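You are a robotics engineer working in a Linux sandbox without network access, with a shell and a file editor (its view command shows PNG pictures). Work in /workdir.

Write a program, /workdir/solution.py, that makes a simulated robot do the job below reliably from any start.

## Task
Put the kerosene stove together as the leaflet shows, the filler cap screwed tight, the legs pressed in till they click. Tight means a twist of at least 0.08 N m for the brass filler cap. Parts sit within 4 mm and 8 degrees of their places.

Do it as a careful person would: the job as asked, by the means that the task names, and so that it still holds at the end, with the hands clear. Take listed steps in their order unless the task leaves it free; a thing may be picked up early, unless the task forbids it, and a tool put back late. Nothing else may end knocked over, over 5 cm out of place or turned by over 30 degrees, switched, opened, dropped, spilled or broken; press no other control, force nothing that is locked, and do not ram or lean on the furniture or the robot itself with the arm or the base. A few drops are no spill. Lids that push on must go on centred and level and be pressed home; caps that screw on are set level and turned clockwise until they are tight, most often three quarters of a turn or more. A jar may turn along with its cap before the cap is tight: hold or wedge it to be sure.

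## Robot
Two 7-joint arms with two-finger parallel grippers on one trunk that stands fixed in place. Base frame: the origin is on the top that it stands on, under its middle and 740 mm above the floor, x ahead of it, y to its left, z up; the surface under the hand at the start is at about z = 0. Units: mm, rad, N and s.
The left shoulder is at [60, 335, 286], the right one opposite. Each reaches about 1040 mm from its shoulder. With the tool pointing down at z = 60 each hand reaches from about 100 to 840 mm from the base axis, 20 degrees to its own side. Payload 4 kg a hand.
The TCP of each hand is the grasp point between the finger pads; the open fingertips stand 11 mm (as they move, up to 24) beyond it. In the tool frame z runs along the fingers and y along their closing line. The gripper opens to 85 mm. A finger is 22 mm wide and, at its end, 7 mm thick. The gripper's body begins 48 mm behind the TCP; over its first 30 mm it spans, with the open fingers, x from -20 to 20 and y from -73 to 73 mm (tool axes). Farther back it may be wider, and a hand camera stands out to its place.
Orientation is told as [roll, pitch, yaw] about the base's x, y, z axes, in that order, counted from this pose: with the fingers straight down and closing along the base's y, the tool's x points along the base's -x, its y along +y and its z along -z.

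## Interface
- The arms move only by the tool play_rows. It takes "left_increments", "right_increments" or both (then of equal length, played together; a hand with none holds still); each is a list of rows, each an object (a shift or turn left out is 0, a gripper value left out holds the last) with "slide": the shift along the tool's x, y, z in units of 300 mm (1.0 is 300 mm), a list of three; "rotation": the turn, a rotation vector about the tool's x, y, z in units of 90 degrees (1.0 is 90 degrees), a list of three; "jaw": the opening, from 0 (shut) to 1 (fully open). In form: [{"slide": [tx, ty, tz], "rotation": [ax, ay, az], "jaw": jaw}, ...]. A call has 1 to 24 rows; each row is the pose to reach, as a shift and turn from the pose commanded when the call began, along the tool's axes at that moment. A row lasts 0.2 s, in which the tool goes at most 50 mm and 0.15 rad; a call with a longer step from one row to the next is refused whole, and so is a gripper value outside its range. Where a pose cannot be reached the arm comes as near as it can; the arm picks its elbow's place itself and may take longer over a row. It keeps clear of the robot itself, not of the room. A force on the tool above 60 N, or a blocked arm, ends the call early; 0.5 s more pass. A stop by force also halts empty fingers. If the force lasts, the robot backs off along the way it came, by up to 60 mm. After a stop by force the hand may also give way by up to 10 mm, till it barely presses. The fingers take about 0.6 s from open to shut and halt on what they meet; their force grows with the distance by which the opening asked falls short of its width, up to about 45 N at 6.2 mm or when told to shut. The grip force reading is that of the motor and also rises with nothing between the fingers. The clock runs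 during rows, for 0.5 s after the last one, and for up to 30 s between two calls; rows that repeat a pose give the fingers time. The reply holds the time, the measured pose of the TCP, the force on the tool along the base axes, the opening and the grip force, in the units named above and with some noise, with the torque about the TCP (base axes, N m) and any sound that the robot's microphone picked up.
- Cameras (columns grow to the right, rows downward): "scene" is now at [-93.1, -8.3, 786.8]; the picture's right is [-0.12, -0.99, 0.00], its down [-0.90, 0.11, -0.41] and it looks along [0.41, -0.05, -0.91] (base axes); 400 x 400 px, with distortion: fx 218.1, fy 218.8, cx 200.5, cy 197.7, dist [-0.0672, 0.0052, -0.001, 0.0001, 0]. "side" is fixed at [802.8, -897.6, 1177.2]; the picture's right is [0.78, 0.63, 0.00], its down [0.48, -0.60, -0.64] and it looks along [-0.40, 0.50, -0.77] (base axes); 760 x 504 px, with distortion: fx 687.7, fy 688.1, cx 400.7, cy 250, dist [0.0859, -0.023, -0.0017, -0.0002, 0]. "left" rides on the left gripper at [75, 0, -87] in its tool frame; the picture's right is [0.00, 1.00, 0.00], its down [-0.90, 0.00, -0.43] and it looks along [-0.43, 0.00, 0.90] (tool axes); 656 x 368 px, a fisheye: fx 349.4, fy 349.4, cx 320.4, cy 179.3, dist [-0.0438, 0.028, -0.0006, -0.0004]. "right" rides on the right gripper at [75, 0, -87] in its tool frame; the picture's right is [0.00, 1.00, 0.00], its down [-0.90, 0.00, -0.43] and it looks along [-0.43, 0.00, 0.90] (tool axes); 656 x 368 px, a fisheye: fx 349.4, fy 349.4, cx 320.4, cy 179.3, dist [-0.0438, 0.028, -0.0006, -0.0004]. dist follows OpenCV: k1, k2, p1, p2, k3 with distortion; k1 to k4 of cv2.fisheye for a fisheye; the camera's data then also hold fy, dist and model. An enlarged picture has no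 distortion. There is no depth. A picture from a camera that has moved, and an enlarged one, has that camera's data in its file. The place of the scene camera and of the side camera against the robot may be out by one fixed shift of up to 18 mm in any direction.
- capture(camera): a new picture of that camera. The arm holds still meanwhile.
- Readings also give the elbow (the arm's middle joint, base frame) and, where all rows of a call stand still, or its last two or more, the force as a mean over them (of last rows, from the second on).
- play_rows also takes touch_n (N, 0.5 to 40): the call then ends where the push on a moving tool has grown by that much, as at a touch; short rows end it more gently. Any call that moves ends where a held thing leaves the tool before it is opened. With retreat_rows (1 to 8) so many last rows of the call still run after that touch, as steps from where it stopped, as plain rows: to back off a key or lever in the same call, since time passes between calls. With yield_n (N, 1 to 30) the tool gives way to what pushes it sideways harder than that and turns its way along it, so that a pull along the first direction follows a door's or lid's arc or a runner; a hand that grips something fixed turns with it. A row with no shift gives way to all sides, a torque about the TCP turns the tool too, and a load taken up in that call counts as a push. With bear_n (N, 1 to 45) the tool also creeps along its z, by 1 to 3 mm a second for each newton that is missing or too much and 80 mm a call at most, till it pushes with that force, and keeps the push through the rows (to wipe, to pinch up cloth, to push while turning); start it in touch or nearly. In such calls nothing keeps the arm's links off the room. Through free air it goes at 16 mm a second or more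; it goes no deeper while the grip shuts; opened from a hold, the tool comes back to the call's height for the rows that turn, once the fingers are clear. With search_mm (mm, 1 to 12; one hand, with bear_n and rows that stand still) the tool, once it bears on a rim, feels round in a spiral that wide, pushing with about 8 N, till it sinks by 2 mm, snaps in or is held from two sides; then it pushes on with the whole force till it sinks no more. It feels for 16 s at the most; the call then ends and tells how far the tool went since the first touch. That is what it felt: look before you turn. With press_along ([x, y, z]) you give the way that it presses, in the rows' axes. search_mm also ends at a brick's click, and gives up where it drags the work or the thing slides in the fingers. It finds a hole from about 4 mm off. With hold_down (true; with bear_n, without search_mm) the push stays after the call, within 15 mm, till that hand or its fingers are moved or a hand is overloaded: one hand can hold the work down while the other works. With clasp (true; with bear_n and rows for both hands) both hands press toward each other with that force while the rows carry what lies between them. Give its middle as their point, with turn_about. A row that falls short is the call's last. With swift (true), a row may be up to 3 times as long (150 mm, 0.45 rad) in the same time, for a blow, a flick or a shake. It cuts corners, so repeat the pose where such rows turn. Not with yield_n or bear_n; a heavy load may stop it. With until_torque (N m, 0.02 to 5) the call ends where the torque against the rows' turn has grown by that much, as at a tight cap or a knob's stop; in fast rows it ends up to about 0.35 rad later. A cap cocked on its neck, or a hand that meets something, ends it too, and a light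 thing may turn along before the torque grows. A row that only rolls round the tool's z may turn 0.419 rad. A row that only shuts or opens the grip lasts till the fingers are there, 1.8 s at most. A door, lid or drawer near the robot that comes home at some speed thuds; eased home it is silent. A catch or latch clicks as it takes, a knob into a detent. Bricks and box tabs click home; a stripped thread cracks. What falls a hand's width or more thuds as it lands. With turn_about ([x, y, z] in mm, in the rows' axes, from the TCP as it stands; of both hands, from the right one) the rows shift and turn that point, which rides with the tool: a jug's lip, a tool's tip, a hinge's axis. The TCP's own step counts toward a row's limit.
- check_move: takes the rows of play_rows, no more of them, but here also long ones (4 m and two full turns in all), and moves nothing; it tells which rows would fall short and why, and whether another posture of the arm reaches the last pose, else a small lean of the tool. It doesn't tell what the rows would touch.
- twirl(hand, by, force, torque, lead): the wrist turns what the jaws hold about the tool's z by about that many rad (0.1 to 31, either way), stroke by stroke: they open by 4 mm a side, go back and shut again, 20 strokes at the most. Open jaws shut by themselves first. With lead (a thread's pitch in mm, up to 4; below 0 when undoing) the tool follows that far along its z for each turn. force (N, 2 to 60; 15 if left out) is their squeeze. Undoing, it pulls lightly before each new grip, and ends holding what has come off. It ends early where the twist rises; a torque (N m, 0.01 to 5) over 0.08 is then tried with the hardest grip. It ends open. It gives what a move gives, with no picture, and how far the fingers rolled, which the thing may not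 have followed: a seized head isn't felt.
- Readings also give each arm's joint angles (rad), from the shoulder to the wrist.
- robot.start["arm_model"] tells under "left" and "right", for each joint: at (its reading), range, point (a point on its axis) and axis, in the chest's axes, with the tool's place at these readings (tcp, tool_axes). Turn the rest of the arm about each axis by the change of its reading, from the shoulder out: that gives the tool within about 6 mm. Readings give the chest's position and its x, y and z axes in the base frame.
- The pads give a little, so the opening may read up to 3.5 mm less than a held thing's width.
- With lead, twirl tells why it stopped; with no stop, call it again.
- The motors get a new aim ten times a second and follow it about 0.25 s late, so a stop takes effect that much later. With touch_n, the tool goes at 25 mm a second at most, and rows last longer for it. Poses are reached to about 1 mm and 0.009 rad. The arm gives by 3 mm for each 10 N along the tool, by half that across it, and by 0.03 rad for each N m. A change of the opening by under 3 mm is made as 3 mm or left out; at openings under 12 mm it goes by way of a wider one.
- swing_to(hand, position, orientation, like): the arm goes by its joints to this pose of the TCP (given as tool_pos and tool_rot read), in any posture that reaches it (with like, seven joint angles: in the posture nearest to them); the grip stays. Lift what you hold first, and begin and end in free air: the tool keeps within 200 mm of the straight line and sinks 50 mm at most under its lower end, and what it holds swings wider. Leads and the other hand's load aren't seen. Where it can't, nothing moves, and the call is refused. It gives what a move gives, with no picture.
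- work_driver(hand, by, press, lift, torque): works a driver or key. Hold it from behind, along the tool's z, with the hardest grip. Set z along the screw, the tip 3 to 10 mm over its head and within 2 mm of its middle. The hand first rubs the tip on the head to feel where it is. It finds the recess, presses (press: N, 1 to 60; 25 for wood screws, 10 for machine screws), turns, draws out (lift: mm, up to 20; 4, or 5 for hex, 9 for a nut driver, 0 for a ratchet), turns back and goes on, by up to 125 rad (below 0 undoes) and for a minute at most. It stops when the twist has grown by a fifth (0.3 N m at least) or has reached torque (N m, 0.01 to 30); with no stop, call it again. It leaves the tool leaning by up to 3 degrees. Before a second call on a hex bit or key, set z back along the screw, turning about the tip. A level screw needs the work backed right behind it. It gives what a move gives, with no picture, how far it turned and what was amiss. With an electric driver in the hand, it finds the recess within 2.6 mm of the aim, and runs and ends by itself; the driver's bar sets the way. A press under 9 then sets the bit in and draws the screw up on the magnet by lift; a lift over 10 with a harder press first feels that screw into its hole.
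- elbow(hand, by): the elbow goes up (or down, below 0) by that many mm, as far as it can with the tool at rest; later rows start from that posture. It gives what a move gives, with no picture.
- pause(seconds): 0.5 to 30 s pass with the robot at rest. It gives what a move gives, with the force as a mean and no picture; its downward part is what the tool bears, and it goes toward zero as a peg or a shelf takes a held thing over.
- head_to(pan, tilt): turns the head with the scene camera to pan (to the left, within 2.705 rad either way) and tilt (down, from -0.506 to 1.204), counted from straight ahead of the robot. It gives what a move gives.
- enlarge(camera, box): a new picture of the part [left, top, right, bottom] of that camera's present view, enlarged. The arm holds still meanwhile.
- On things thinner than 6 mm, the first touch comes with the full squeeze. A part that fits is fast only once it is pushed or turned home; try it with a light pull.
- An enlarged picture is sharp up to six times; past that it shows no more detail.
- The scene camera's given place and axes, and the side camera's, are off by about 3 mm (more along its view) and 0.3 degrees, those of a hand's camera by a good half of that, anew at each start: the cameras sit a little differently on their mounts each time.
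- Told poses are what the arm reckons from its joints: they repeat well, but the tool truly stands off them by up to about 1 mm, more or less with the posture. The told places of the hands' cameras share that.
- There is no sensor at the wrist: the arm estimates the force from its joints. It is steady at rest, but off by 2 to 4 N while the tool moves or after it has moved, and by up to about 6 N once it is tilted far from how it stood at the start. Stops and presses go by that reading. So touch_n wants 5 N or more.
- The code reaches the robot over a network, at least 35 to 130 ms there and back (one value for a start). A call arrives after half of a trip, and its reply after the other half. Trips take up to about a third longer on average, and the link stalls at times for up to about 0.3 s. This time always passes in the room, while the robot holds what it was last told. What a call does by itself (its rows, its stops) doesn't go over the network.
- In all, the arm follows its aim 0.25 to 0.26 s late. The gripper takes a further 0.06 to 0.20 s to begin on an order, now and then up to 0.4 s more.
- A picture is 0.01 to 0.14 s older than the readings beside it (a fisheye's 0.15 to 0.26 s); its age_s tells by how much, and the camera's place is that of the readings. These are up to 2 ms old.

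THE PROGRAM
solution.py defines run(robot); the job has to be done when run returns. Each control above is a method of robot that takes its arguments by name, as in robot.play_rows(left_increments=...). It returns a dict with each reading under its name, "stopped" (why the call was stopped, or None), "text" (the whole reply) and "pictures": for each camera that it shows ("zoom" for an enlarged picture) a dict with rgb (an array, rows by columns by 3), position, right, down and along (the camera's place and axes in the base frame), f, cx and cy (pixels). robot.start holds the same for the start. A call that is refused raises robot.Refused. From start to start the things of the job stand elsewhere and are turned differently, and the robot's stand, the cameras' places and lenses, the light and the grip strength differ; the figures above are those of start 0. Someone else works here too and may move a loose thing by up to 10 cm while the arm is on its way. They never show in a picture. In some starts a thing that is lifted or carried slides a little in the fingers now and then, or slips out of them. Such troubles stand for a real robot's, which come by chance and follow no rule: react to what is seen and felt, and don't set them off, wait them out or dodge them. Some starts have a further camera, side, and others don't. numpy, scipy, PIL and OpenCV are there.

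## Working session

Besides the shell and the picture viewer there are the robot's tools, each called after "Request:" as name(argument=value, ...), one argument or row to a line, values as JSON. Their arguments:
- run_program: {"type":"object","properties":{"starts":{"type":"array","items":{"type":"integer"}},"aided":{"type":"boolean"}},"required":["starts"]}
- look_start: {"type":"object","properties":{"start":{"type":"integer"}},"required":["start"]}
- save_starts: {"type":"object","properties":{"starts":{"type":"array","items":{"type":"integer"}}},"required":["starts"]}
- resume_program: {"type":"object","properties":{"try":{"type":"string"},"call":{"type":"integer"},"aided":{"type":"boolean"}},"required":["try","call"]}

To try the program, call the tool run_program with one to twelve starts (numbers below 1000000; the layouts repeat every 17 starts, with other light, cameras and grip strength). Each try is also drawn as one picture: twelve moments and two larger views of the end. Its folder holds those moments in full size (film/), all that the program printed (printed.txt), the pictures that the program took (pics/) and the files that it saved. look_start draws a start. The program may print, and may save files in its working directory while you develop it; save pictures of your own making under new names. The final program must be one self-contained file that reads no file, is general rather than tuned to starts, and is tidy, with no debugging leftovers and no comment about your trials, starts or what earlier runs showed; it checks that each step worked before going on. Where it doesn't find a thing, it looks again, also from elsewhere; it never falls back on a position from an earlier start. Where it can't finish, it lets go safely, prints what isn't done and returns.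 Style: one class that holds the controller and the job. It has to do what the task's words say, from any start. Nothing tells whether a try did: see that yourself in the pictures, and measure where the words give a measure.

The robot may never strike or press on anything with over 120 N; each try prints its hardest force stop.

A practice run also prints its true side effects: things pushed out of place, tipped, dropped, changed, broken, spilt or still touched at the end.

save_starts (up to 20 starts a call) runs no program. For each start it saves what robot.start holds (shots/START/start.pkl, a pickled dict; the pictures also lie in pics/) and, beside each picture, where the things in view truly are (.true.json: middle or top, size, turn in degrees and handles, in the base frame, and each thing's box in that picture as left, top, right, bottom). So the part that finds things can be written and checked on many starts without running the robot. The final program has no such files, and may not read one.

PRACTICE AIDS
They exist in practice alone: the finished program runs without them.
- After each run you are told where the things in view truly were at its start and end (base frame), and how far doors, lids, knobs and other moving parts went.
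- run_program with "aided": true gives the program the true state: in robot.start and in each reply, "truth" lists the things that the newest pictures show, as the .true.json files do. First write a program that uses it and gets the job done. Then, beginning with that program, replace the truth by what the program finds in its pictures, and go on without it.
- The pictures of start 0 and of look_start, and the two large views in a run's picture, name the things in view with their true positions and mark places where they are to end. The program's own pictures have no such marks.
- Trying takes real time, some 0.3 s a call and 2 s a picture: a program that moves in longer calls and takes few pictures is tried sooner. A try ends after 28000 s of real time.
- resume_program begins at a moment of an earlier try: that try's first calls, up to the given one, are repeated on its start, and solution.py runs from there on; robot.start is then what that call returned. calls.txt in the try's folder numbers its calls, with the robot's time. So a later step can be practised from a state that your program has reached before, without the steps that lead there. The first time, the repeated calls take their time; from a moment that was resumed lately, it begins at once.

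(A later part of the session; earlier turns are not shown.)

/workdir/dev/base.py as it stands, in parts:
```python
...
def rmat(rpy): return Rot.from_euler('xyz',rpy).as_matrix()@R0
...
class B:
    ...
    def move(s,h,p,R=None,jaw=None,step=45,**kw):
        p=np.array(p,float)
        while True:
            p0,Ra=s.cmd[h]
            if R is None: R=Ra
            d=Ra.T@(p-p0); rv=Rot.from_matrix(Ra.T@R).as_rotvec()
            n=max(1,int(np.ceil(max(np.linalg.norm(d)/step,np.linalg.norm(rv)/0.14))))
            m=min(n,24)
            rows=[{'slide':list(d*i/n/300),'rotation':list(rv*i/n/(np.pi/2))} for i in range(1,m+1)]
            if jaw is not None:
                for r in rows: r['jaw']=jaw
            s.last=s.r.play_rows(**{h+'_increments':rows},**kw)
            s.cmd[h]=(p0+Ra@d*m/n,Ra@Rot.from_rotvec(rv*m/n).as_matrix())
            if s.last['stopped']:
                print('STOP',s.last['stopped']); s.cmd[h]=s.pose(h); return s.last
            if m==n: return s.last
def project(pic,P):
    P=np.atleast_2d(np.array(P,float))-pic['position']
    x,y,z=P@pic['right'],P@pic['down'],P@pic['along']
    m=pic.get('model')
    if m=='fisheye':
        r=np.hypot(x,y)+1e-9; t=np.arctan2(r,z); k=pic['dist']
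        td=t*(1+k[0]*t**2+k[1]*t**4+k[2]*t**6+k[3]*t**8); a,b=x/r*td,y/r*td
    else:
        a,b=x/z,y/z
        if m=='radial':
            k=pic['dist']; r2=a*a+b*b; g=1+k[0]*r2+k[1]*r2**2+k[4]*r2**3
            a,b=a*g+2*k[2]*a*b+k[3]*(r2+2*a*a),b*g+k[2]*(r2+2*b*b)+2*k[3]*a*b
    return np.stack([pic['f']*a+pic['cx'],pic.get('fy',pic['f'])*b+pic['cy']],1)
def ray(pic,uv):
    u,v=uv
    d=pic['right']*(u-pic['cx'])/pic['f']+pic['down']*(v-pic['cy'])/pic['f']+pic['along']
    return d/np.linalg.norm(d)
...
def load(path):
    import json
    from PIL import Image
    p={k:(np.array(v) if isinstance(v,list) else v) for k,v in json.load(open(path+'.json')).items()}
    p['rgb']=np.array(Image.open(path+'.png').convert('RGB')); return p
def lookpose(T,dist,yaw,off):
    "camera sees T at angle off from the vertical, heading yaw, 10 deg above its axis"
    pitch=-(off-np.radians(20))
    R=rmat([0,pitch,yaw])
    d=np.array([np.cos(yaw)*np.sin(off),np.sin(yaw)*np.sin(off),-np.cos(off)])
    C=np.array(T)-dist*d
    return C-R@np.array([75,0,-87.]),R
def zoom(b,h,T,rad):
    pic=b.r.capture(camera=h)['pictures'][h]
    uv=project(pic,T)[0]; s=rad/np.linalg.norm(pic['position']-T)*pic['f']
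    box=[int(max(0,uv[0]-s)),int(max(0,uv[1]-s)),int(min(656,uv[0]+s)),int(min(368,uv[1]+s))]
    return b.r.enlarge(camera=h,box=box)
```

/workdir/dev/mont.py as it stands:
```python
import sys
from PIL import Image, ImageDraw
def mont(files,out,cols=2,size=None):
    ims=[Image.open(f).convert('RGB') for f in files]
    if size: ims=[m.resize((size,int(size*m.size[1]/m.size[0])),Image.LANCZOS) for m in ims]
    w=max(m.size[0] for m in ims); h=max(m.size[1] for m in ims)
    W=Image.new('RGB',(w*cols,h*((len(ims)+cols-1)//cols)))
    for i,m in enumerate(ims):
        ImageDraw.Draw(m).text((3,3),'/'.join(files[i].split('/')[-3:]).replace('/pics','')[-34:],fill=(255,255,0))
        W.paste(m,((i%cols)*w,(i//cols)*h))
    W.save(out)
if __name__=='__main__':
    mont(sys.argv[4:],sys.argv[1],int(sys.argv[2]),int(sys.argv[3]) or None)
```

View /workdir/pics/m1.png

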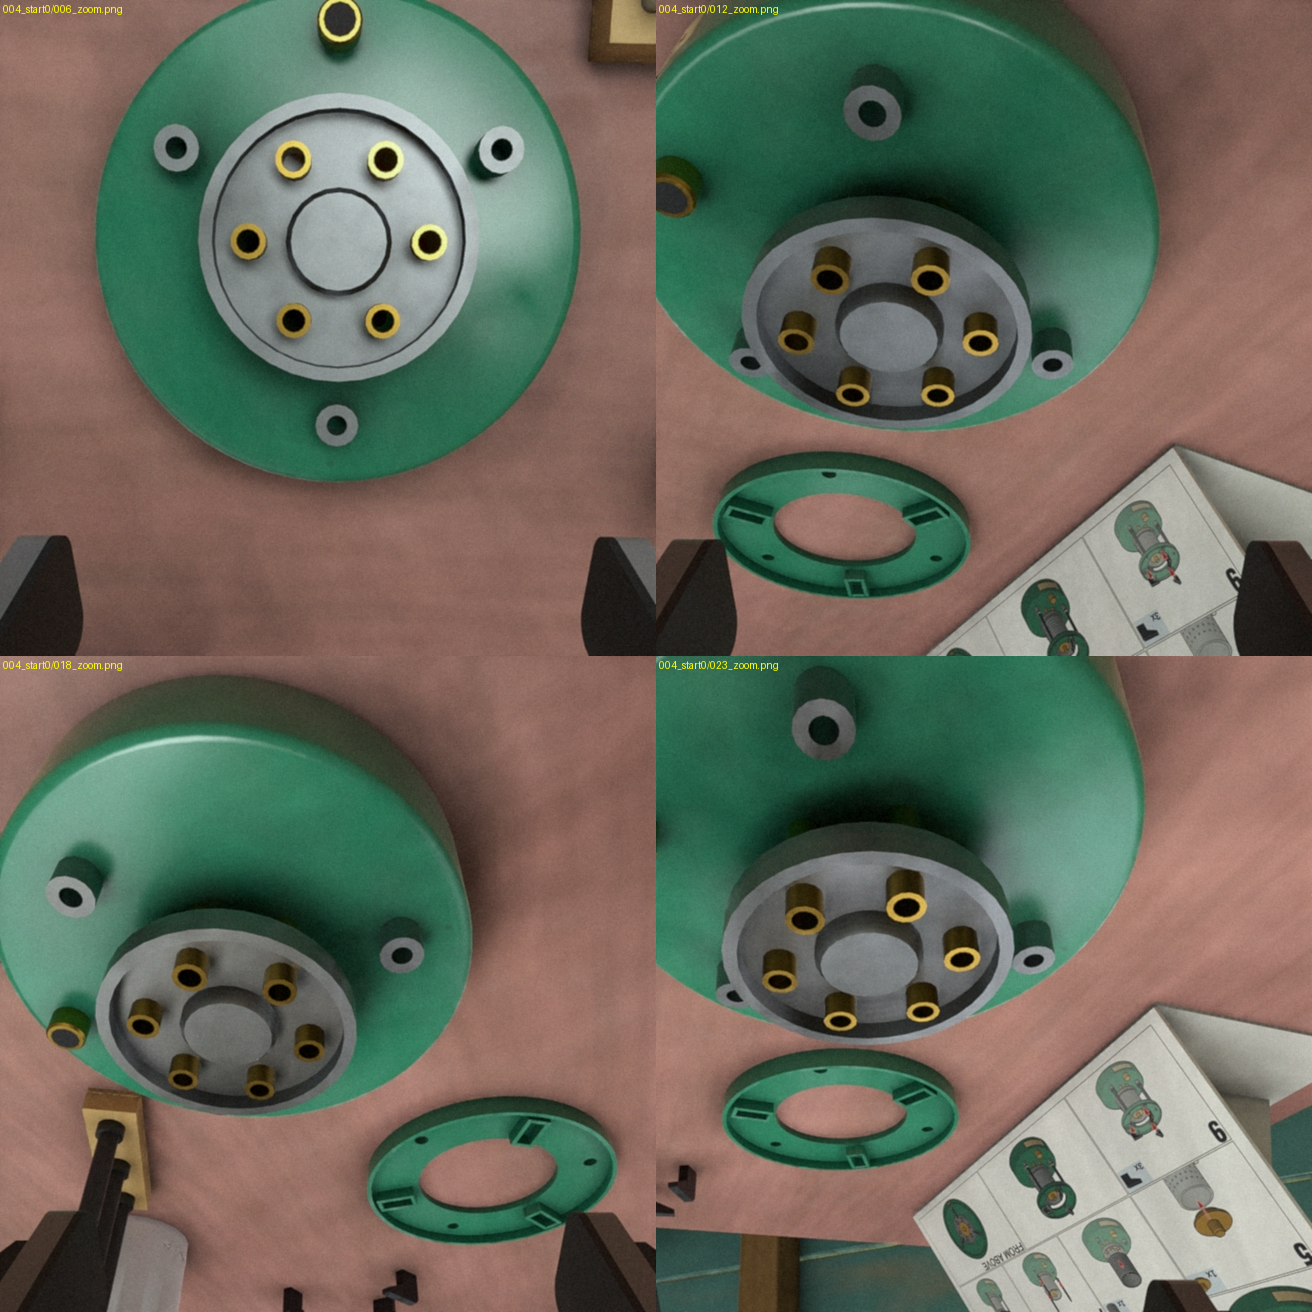

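View /workdir/pics/m2.png

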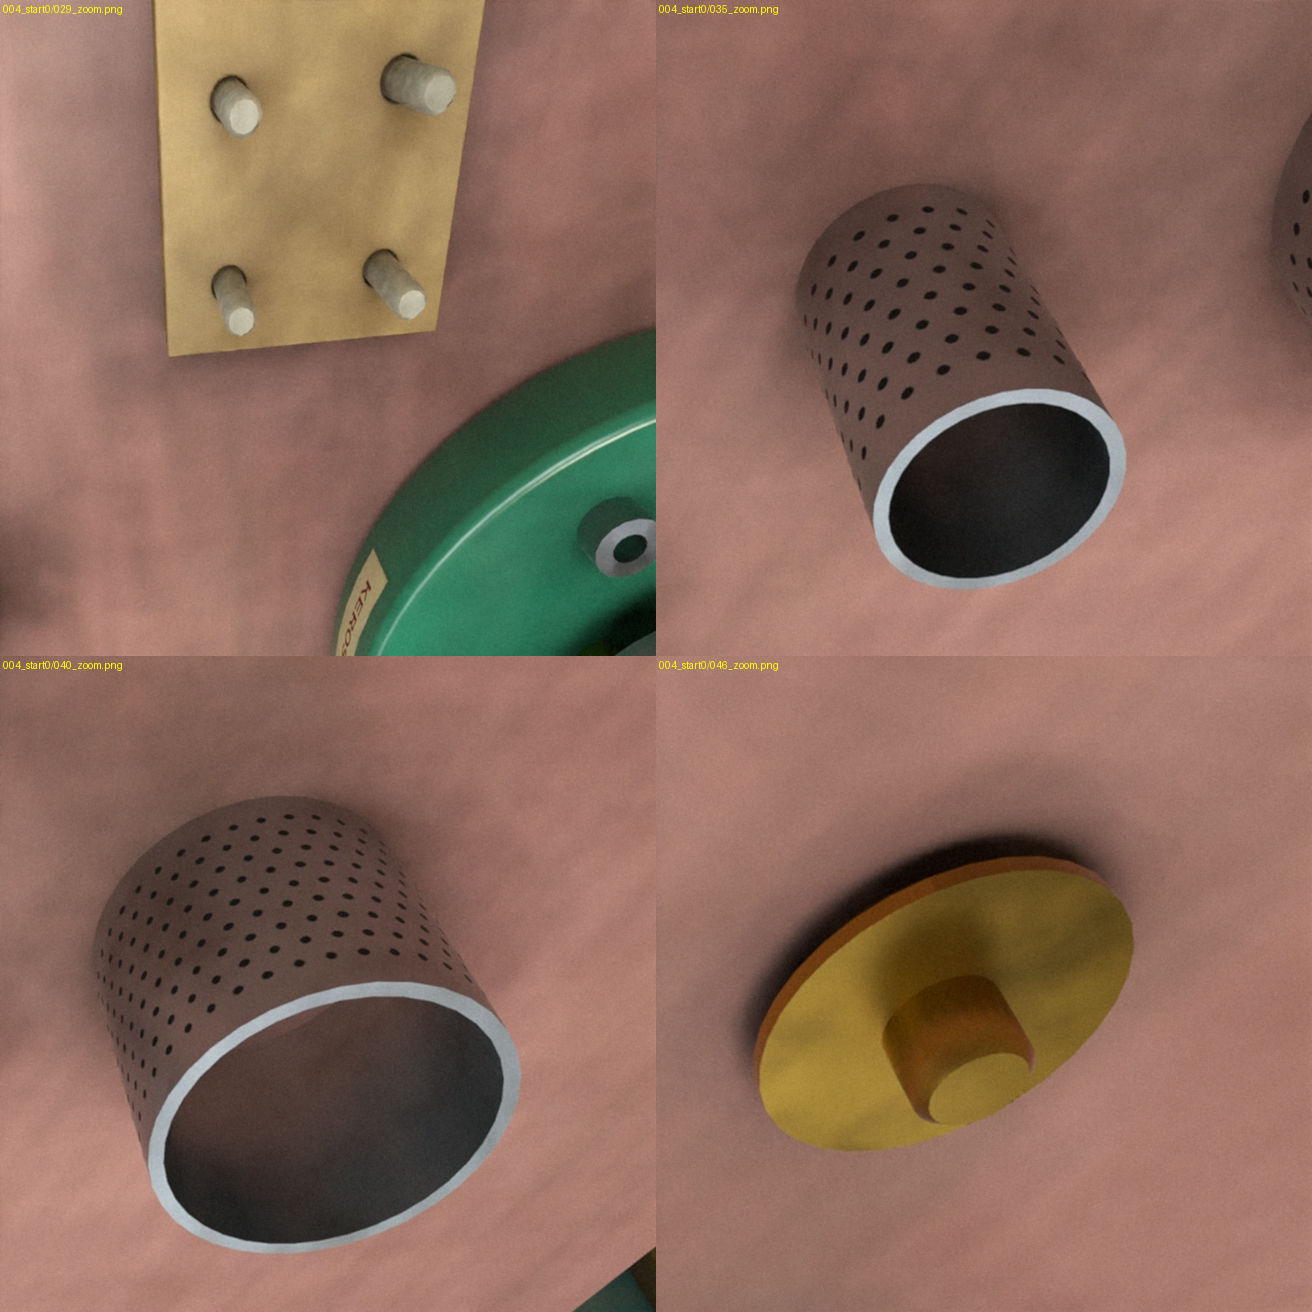

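```bash
cd /workdir; sed -i "s/if s.last\['stopped'\]:/if s.last['stopped'] or 'out of reach' in s.last['text']:/" dev/base.py
cat dev/base.py > solution.py; cat >> solution.py <<'EOF'
def run(robot):
    b=B(robot)
    def view(h,T,dist,yaw,off,rad,name):
        T=np.array(T,float)
        p,R=lookpose(T,dist,np.radians(yaw),np.radians(off))
        c=b.cmd[h][0]
        b.move(h,[c[0],c[1],max(c[2],240)])
        b.move(h,[p[0],p[1],max(p[2],240)],R)
        o=b.move(h,p,R)
        bad=[l for l in o['text'].split('\n') if 'reach' in l]
        try:
            o=zoom(b,h,T,rad); print(name,p.round(),b.last[h+'_joint angles'],bad,o['text'])
        except robot.Refused as e: print(name,e)
    b.move('right',[400,-437,380])
    view('left',[275,365,9],200,-150,50,34,'cap')
    view('left',[275,365,9],200,-150,5,34,'cap')
    view('left',[168,132,33],280,-170,55,80,'wicks')
    view('left',[128,-197,74],420,-150,65,100,'legs')
    b.move('left',[400,400,300],rmat([0,0,-1.5]))
    view('right',[374,-316,8],300,0,10,110,'ring')
    view('right',[374,-316,8],280,90,40,100,'ring')
    view('right',[250,-524,15],200,100,5,34,'rest')
    view('right',[250,-524,15],200,100,50,34,'rest')
    view('right',[271,-462,15],200,208,55,34,'rest')
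    view('right',[159,-487,15],200,195,60,34,'rest')
    view('right',[128,-197,130],230,160,55,50,'legs')
    view('right',[128,-197,30],330,160,45,60,'legs')
EOF
```

```text
(no output)
```

Request:
run_program(
  starts=[0],
  aided=true,
)

```text
start 0: the program ran to its end; ended at 53 s after 62 calls; force stops 0; side effects: none; picture: runs/005_start0/film.png
truly, at the start (base frame, mm): stiff wick middle [148.0, 173.0, 33.0], turned -91.0 degrees; stiff wick middle [188.0, 172.0, 33.0], turned -91.0 degrees; stiff wick middle [188.0, 132.0, 33.0], turned -91.0 degrees; stiff wick middle [187.0, 92.0, 33.0], turned -91.0 degrees; narrow flame tube middle [399.0, 149.0, 40.0], turned -95.0 degrees; brass flame spreader middle [428.0, 350.0, 13.0], turned 141.0 degrees; wide flame tube middle [505.0, 225.0, 44.0], turned 105.0 degrees; stove top ring middle [374.0, -316.0, 8.0], turned -90.0 degrees; iron pot rest middle [271.0, -462.0, 15.0], turned -62.0 degrees; iron pot rest middle [159.0, -487.0, 15.0], turned 105.0 degrees; iron pot rest middle [250.0, -524.0, 15.0], turned -170.0 degrees; brass filler cap middle [275.0, 365.0, 9.0], turned -80.0 degrees; stove leg middle [148.0, -157.0, 74.0], turned -117.0 degrees; stove leg middle [128.0, -197.0, 74.0], turned -117.0 degrees; stove leg middle [107.0, -238.0, 74.0], turned -117.0 degrees; leaflet middle [618.0, -320.0, 133.0], turned -87.0 degrees
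truly, at the end (base frame, mm): stiff wick middle [148.0, 173.0, 33.0], turned -91.0 degrees; stiff wick middle [188.0, 172.0, 33.0], turned -91.0 degrees; stiff wick middle [148.0, 133.0, 33.0], turned -91.0 degrees; stiff wick middle [188.0, 132.0, 33.0], turned -91.0 degrees; stiff wick middle [147.0, 93.0, 33.0], turned -91.0 degrees; stiff wick middle [187.0, 92.0, 33.0], turned -91.0 degrees; narrow flame tube middle [399.0, 149.0, 40.0], turned -95.0 degrees; brass flame spreader middle [428.0, 350.0, 13.0], turned 141.0 degrees; wide flame tube middle [505.0, 225.0, 44.0], turned 105.0 degrees; stove top ring middle [374.0, -316.0, 8.0], turned -90.0 degrees; iron pot rest middle [271.0, -462.0, 15.0], turned -62.0 degrees; iron pot rest middle [159.0, -487.0, 15.0], turned 105.0 degrees; iron pot rest middle [250.0, -524.0, 15.0], turned -170.0 degrees; brass filler cap middle [275.0, 365.0, 9.0], turned -80.0 degrees; stove leg middle [148.0, -157.0, 74.0], turned -117.0 degrees; stove leg middle [128.0, -197.0, 74.0], turned -117.0 degrees
STOP None
STOP None
cap -73 is not a number from 0 to 368
STOP None
STOP None
cap -66 is not a number from 0 to 368
STOP None
STOP None
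wicks [284. 152. 165.] [-0.538, 1.501, -2.393, 1.775, 1.03, 2.051, 3.063] ['left hand out of reach, approached as far as the arm can: row 1 (row 1: joint 6, 7 at its end (1 is at the shoulder); short by 13.0 mm and 0.122 rad)'] 3.33 times; it has an f, cx and cy of its own
STOP None
STOP None
legs [358. -64. 243.] [-0.469, 1.531, -2.423, 1.787, 1.04, 2.049, 3.06] ['left hand out of reach, approached as far as the arm can: row 1 (row 1: joint 6, 7 at its end (1 is at the shoulder); short by 21.0 mm and 0.087 rad)'] 4.37 times; it has an f, cx and cy of its own
STOP None
ring [ 381. -316.  205.] [0.782, 0.396, 1.014, 1.922, -0.319, 1.201, -2.773] [] 2.23 times; it has an f, cx and cy of its own
ring [ 374. -396.  166.] [-0.037, 0.374, 0.611, 2.053, -0.565, 1.082, -0.586] [] 2.28 times; it has an f, cx and cy of its own
STOP None
rest [ 244. -492.  111.] [-1.543, 0.586, -1.499, 2.531, 1.175, 0.93, -2.239] ['right hand out of reach, approached as far as the arm can: row 3 (row 3: joint 4 at its end (1 is at the shoulder); short by 11.0 mm and 0.0 rad)'] 5.60 times; it has an f, cx and cy of its own
rest [ 258. -568.  106.] [-1.761, 1.295, -1.504, 1.796, 0.803, 1.546, -1.367] [] 5.31 times; it has an f, cx and cy of its own
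rest [ 317. -437.  101.] [-0.724, 1.0, -1.11, 1.927, 0.862, 1.573, -0.372] [] 5.29 times; it has an f, cx and cy of its own
rest [ 217. -472.   97.] [-0.934, 0.963, -1.058, 2.122, 0.819, 1.48, -0.473] [] 5.29 times; it has an f, cx and cy of its own
legs [ 200. -223.  234.] [-0.777, 0.473, -1.241, 2.094, -0.01, 1.306, -0.874] [] 4.05 times; it has an f, cx and cy of its own
legs [ 249. -241.  216.] [-0.773, 0.442, -1.21, 2.066, 0.103, 1.23, -0.873] [] 4.92 times; it has an f, cx and cy of its own
```

```bash
cd /workdir; R=$(ls -d runs/* | tail -1); cat $R/printed.txt; python3 dev/mont.py pics/m1.png 3 0 $(ls $R/pics/*zoom.png | head -6);  python3 dev/mont.py pics/m2.png 3 0 $(ls $R/pics/*zoom.png | tail -6)
```

```text
STOP None
STOP None
cap -73 is not a number from 0 to 368
STOP None
STOP None
cap -66 is not a number from 0 to 368
STOP None
STOP None
wicks [284. 152. 165.] [-0.538, 1.501, -2.393, 1.775, 1.03, 2.051, 3.063] ['left hand out of reach, approached as far as the arm can: row 1 (row 1: joint 6, 7 at its end (1 is at the shoulder); short by 13.0 mm and 0.122 rad)'] 3.33 times; it has an f, cx and cy of its own
STOP None
STOP None
legs [358. -64. 243.] [-0.469, 1.531, -2.423, 1.787, 1.04, 2.049, 3.06] ['left hand out of reach, approached as far as the arm can: row 1 (row 1: joint 6, 7 at its end (1 is at the shoulder); short by 21.0 mm and 0.087 rad)'] 4.37 times; it has an f, cx and cy of its own
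STOP None
ring [ 381. -316.  205.] [0.782, 0.396, 1.014, 1.922, -0.319, 1.201, -2.773] [] 2.23 times; it has an f, cx and cy of its own
ring [ 374. -396.  166.] [-0.037, 0.374, 0.611, 2.053, -0.565, 1.082, -0.586] [] 2.28 times; it has an f, cx and cy of its own
STOP None
rest [ 244. -492.  111.] [-1.543, 0.586, -1.499, 2.531, 1.175, 0.93, -2.239] ['right hand out of reach, approached as far as the arm can: row 3 (row 3: joint 4 at its end (1 is at the shoulder); short by 11.0 mm and 0.0 rad)'] 5.60 times; it has an f, cx and cy of its own
rest [ 258. -568.  106.] [-1.761, 1.295, -1.504, 1.796, 0.803, 1.546, -1.367] [] 5.31 times; it has an f, cx and cy of its own
rest [ 317. -437.  101.] [-0.724, 1.0, -1.11, 1.927, 0.862, 1.573, -0.372] [] 5.29 times; it has an f, cx and cy of its own
rest [ 217. -472.   97.] [-0.934, 0.963, -1.058, 2.122, 0.819, 1.48, -0.473] [] 5.29 times; it has an f, cx and cy of its own
legs [ 200. -223.  234.] [-0.777, 0.473, -1.241, 2.094, -0.01, 1.306, -0.874] [] 4.05 times; it has an f, cx and cy of its own
legs [ 249. -241.  216.] [-0.773, 0.442, -1.21, 2.066, 0.103, 1.23, -0.873] [] 4.92 times; it has an f, cx and cy of its own
```

View /workdir/pics/m1.png

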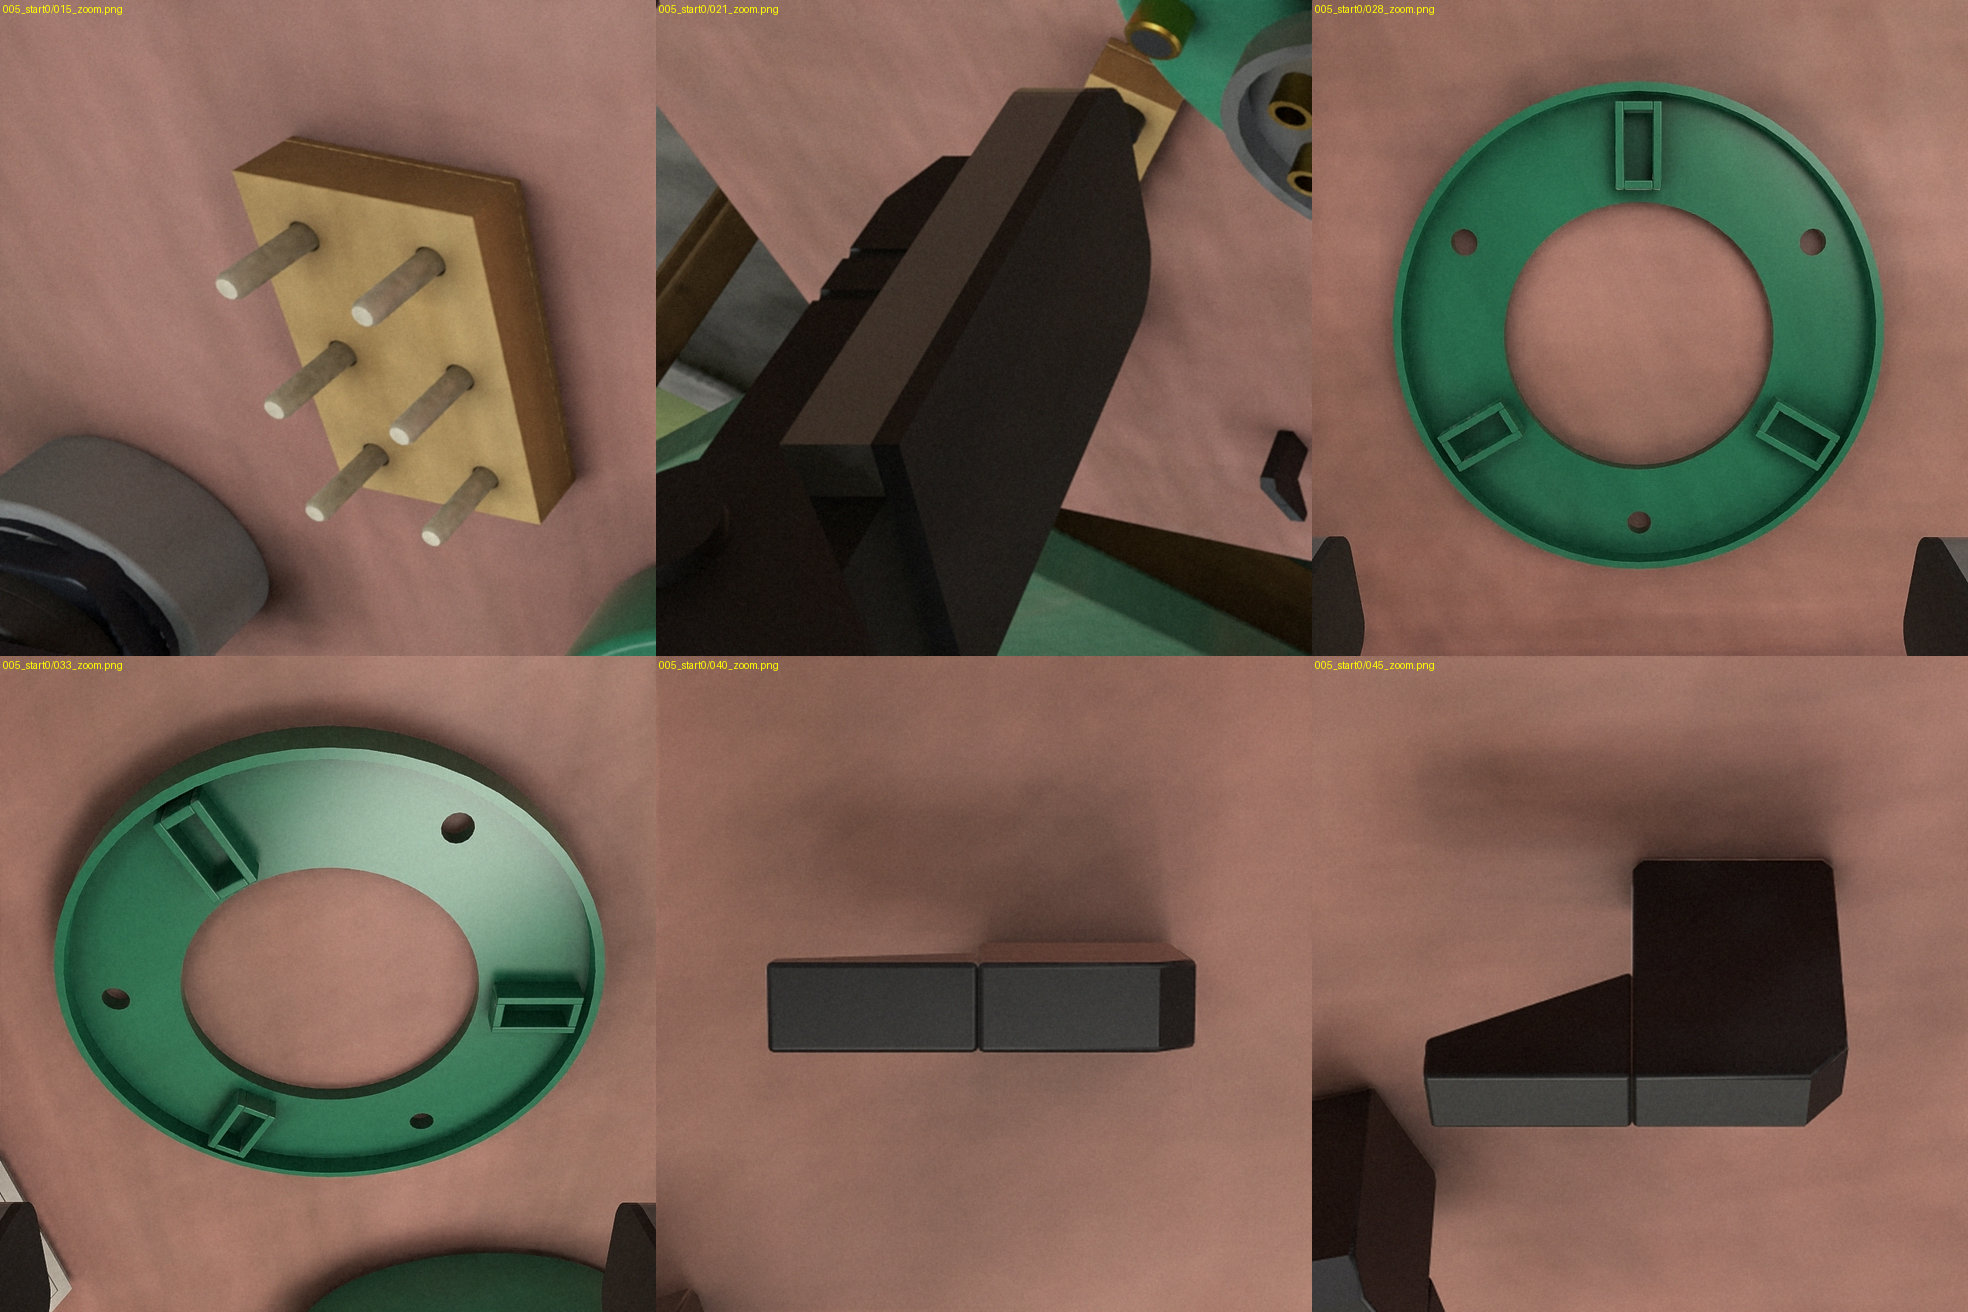

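View /workdir/pics/m2.png

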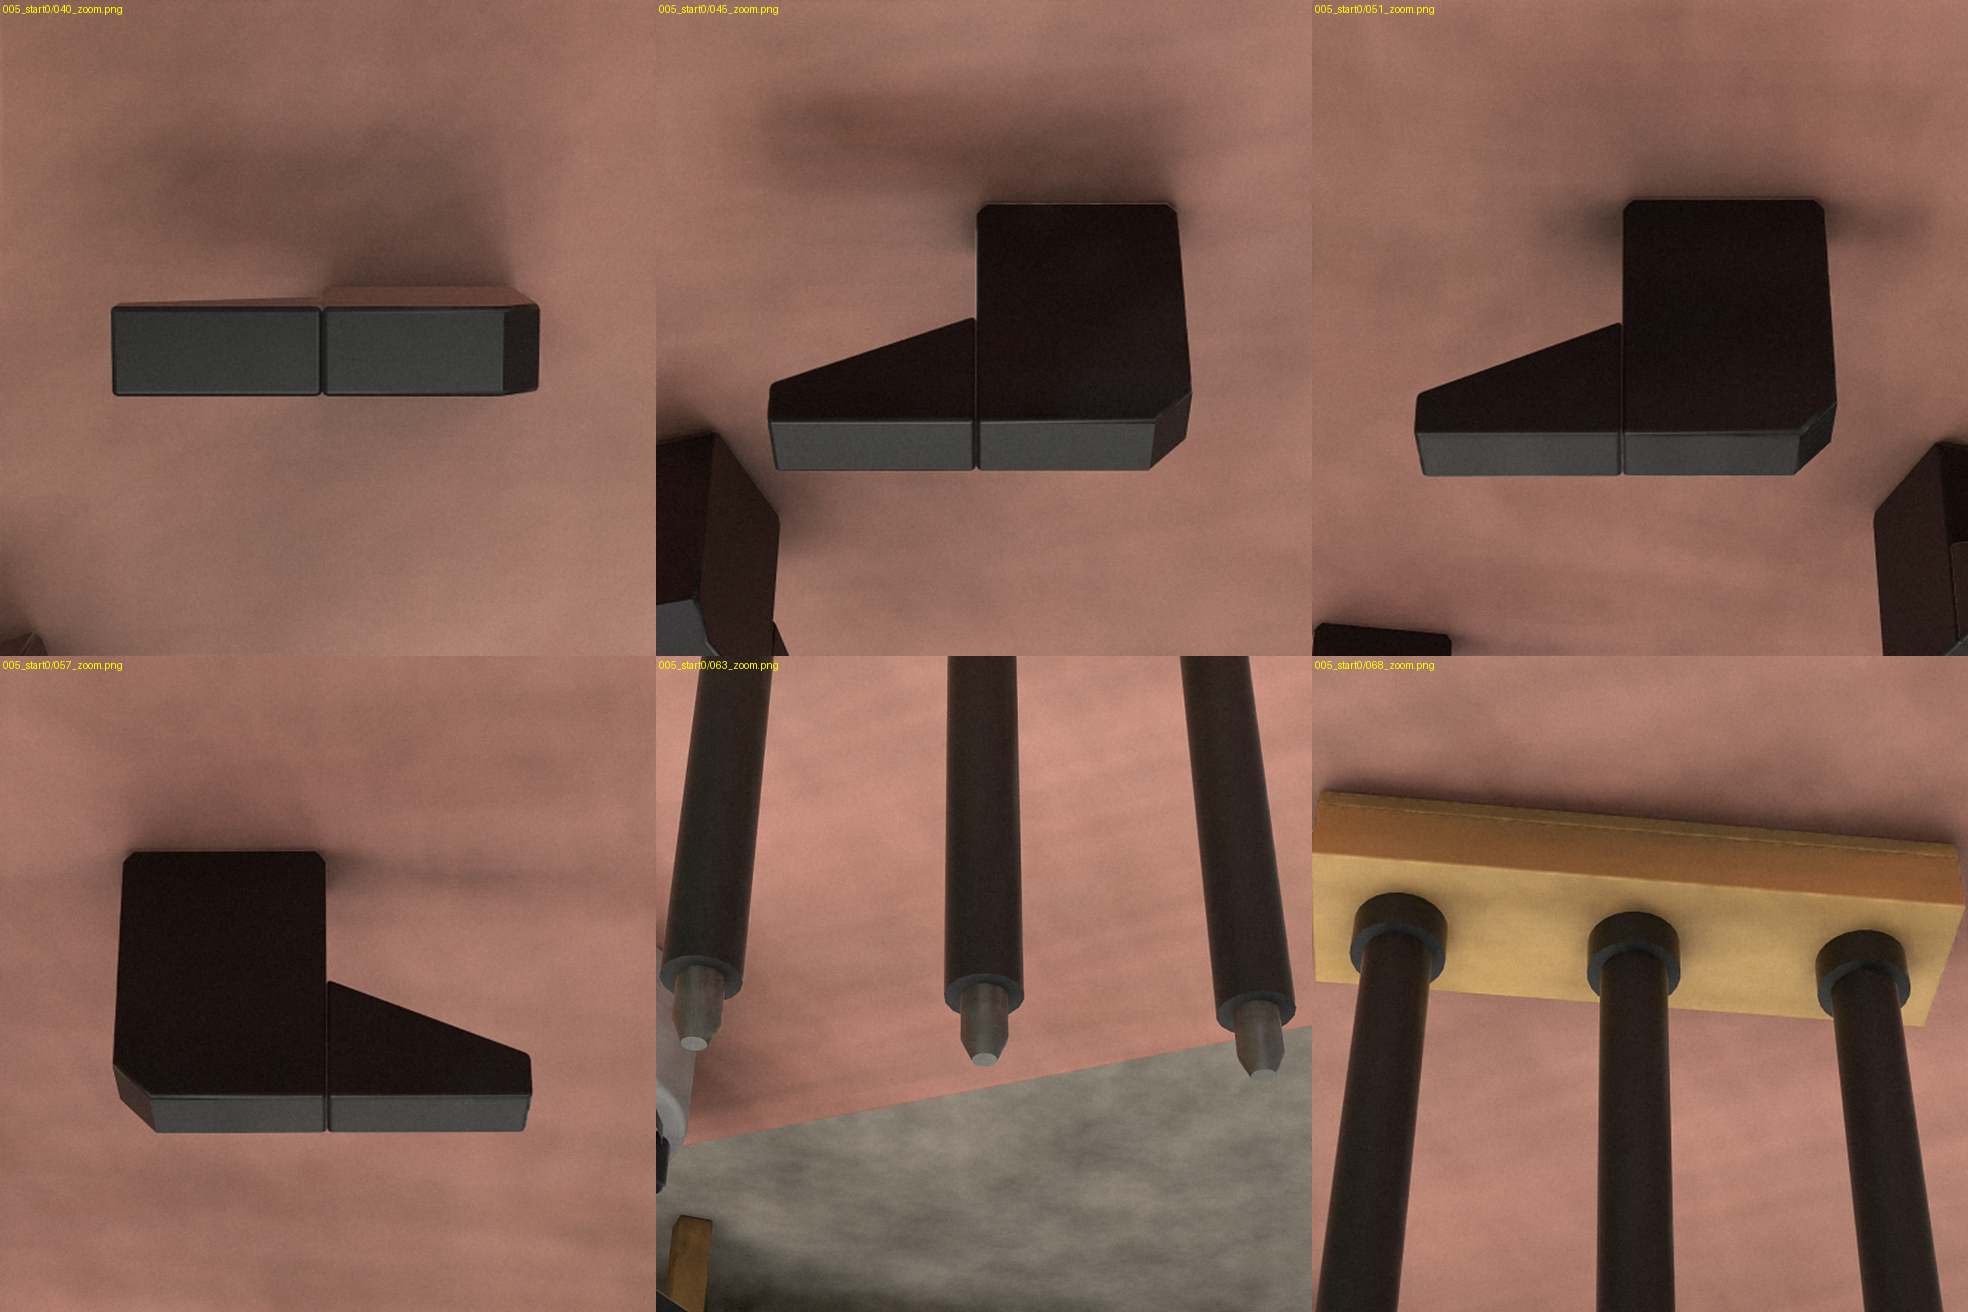

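```bash
cd /workdir; cat > dev/meas.py <<'EOF'
import sys; sys.path.insert(0,'/workdir/dev')
from base import *
from scipy.optimize import least_squares
from scipy.ndimage import map_coordinates, gaussian_filter
def tri(obs):
    A=np.zeros((3,3)); b=np.zeros(3)
    for pic,uv in obs:
        d=ray(pic,uv); M=np.eye(3)-np.outer(d,d); A+=M; b+=M@pic['position']
    return np.linalg.solve(A,b)
def circ(c,r,n=48,a0=0,a1=2*np.pi):
    a=np.linspace(a0,a1,n,endpoint=False)
    return np.array(c)+r*np.stack([np.cos(a),np.sin(a),0*a],1), np.stack([-np.sin(a),np.cos(a),0*a],1)
def seg(a,b,n=12):
    a,b=np.array(a,float),np.array(b,float); t=np.linspace(.12,.88,n)[:,None]
    return a+(b-a)*t, np.tile((b-a)/np.linalg.norm(b-a),(n,1))
def corr(pic,c):
    R=np.stack([pic['right'],pic['down'],pic['along']],1); q=dict(pic)
    q['position']=pic['position']+R@c[:3]; R=R@Rot.from_rotvec(np.array(c[3:])/300).as_matrix()
    q['right'],q['down'],q['along']=R.T; return q
def edges(pic,P,T,W):
    if 'sm' not in pic: pic['sm']=gaussian_filter(np.sqrt(pic['rgb'].astype(float)+8),(1,1,0))
    uv=project(pic,P); t=project(pic,P+T*.1)-uv; t/=np.linalg.norm(t,axis=1)[:,None]; n=np.stack([t[:,1],-t[:,0]],1)
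    s=np.arange(-W-1,W+1.01,.25); q=uv[:,None]+n[:,None]*s[None,:,None]
    v=np.stack([map_coordinates(pic['sm'][...,k],[q[...,1],q[...,0]],order=1,mode='nearest') for k in range(3)],-1)
    g=np.linalg.norm(v[:,4:]-v[:,:-4],axis=2); s=s[2:-2]
    i=(g*np.exp(-.5*(s/W)**2)).argmax(1); m=g[np.arange(len(i)),i]
    ok=(m>.15)&(uv>4).all(1)&(uv<652).all(1)&(i>0)&(i<len(s)-1)
    return uv+n*s[i][:,None],n,ok
def fit(pics,model,x0,Ws=(8,5,3,2),cam=None,prior=None,out=None):
    names=list(x0); x=np.array([x0[k] for k in names]+[0]*6,float)
    if cam is not None: x[-6:]=cam
    xi=x.copy()
    for p in pics: p['sm']=gaussian_filter(np.sqrt(p['rgb'].astype(float)+8),(1,1,0))
    def geo(x,i):
        cs=model(dict(zip(names,x)),i); return np.vstack([c[0] for c in cs]),np.vstack([c[1] for c in cs])
    for W in Ws:
        E=[edges(corr(p,x[-6:]),*geo(x,i),W) for i,p in enumerate(pics)]
        def res(x):
            r=[(((project(corr(p,x[-6:]),geo(x,i)[0])-E[i][0])*E[i][1]).sum(1))[E[i][2]] for i,p in enumerate(pics)]
            return np.concatenate(r+[(x[-6:]-xi[-6:])*(100 if cam is not None else .7),(x[:-6]-xi[:-6])*.02])
        o=least_squares(res,x,loss='soft_l1',f_scale=.5); x=o.x
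    print({k:round(float(v),2) for k,v in zip(names,x)},'cam',x[-6:].round(2),'med',np.median(abs(o.fun)).round(2))
    if out:
        ims=[]
        for i,p in enumerate(pics):
            m=p['rgb'].copy()
            for u in project(corr(p,x[-6:]),geo(x,i)[0]): cv2.circle(m,(int(round(u[0])),int(round(u[1]))),1,(255,0,0),-1)
            ims.append(m)
        cv2.imwrite(out,np.hstack(ims)[...,::-1])
    return dict(zip(names,x)),x[-6:]
EOF
cat > dev/m1.py <<'EOF'
from meas import *
P=[load('/workdir/runs/004_start0/pics/%03d_zoom'%i) for i in (6,12,18,23)]
print(tri([(P[0],(429,242)),(P[1],(931-656,279))]),tri([(P[0],(502,149)),(P[1],(872-656,113))]),tri([(P[0],(340,19)),(P[2],(66,1035-656))]),tri([(P[0],(338,241)),(P[1],(888-656,336))]))
def model(x,i):
    cs=[]; c=np.array([x['x'],x['y'],0]); 
    pol=lambda r,a,z: c+[r*np.cos(np.radians(a+x['a'])),r*np.sin(np.radians(a+x['a'])),z]
    for k in range(6): cs+=[circ(pol(x['wr'],30+60*k,x['wz']),x['wi'],24),circ(pol(x['wr'],30+60*k,x['wz']),x['wo'],24)]
    for k in range(3): cs+=[circ(pol(x['sr'],120*k,x['sz']),x['si'],24),circ(pol(x['sr'],120*k,x['sz']),x['so'],24)]
    cs+=[circ(pol(x['nr'],180,x['nz']),x['ni'],24),circ(pol(0,0,x['tz']),x['ti'],60),circ(pol(0,0,x['tz']),x['to'],60),circ(pol(0,0,x['bz']),x['br'],40)]
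    return cs
t=tri([(P[0],(429,242)),(P[1],(931-656,279))]); s=tri([(P[0],(502,149)),(P[1],(872-656,113))]); n=tri([(P[0],(340,19)),(P[2],(66,1035-656))]); c=tri([(P[0],(338,241)),(P[1],(888-656,336))])
d=lambda p:np.hypot(*(p-c)[:2])
fit(P,model,dict(x=c[0],y=c[1],a=0,wr=d(t),wz=t[2],wi=4.3,wo=6.7,sr=d(s),sz=s[2],si=4.5,so=9,nr=d(n),nz=n[2],ni=6.5,tz=c[2],ti=47,to=53,bz=c[2],br=19),Ws=(6,5,4,3,3,2,2),out='/workdir/pics/m1.png')
EOF
cd dev; python3 m1.py
```

```text
[293.94267173  -8.29164497  89.8286726 ] [256.74982552  22.66231745  65.97059864] [209.85041854 -41.01133806  65.11685294] [293.42040599 -42.04169262  87.2281348 ]
{'x': 291.18, 'y': -42.16, 'a': -0.16, 'wr': 34.24, 'wz': 87.67, 'wi': 4.17, 'wo': 4.17, 'sr': 75.52, 'sz': 62.61, 'si': 4.14, 'so': 9.06, 'nr': 86.55, 'nz': 60.77, 'ni': 6.27, 'tz': 85.67, 'ti': 48.1, 'to': 53.39, 'bz': 85.59, 'br': 18.15} cam [-1.17 -3.   -3.74 -0.66  0.51 -0.1 ] med 0.25
```

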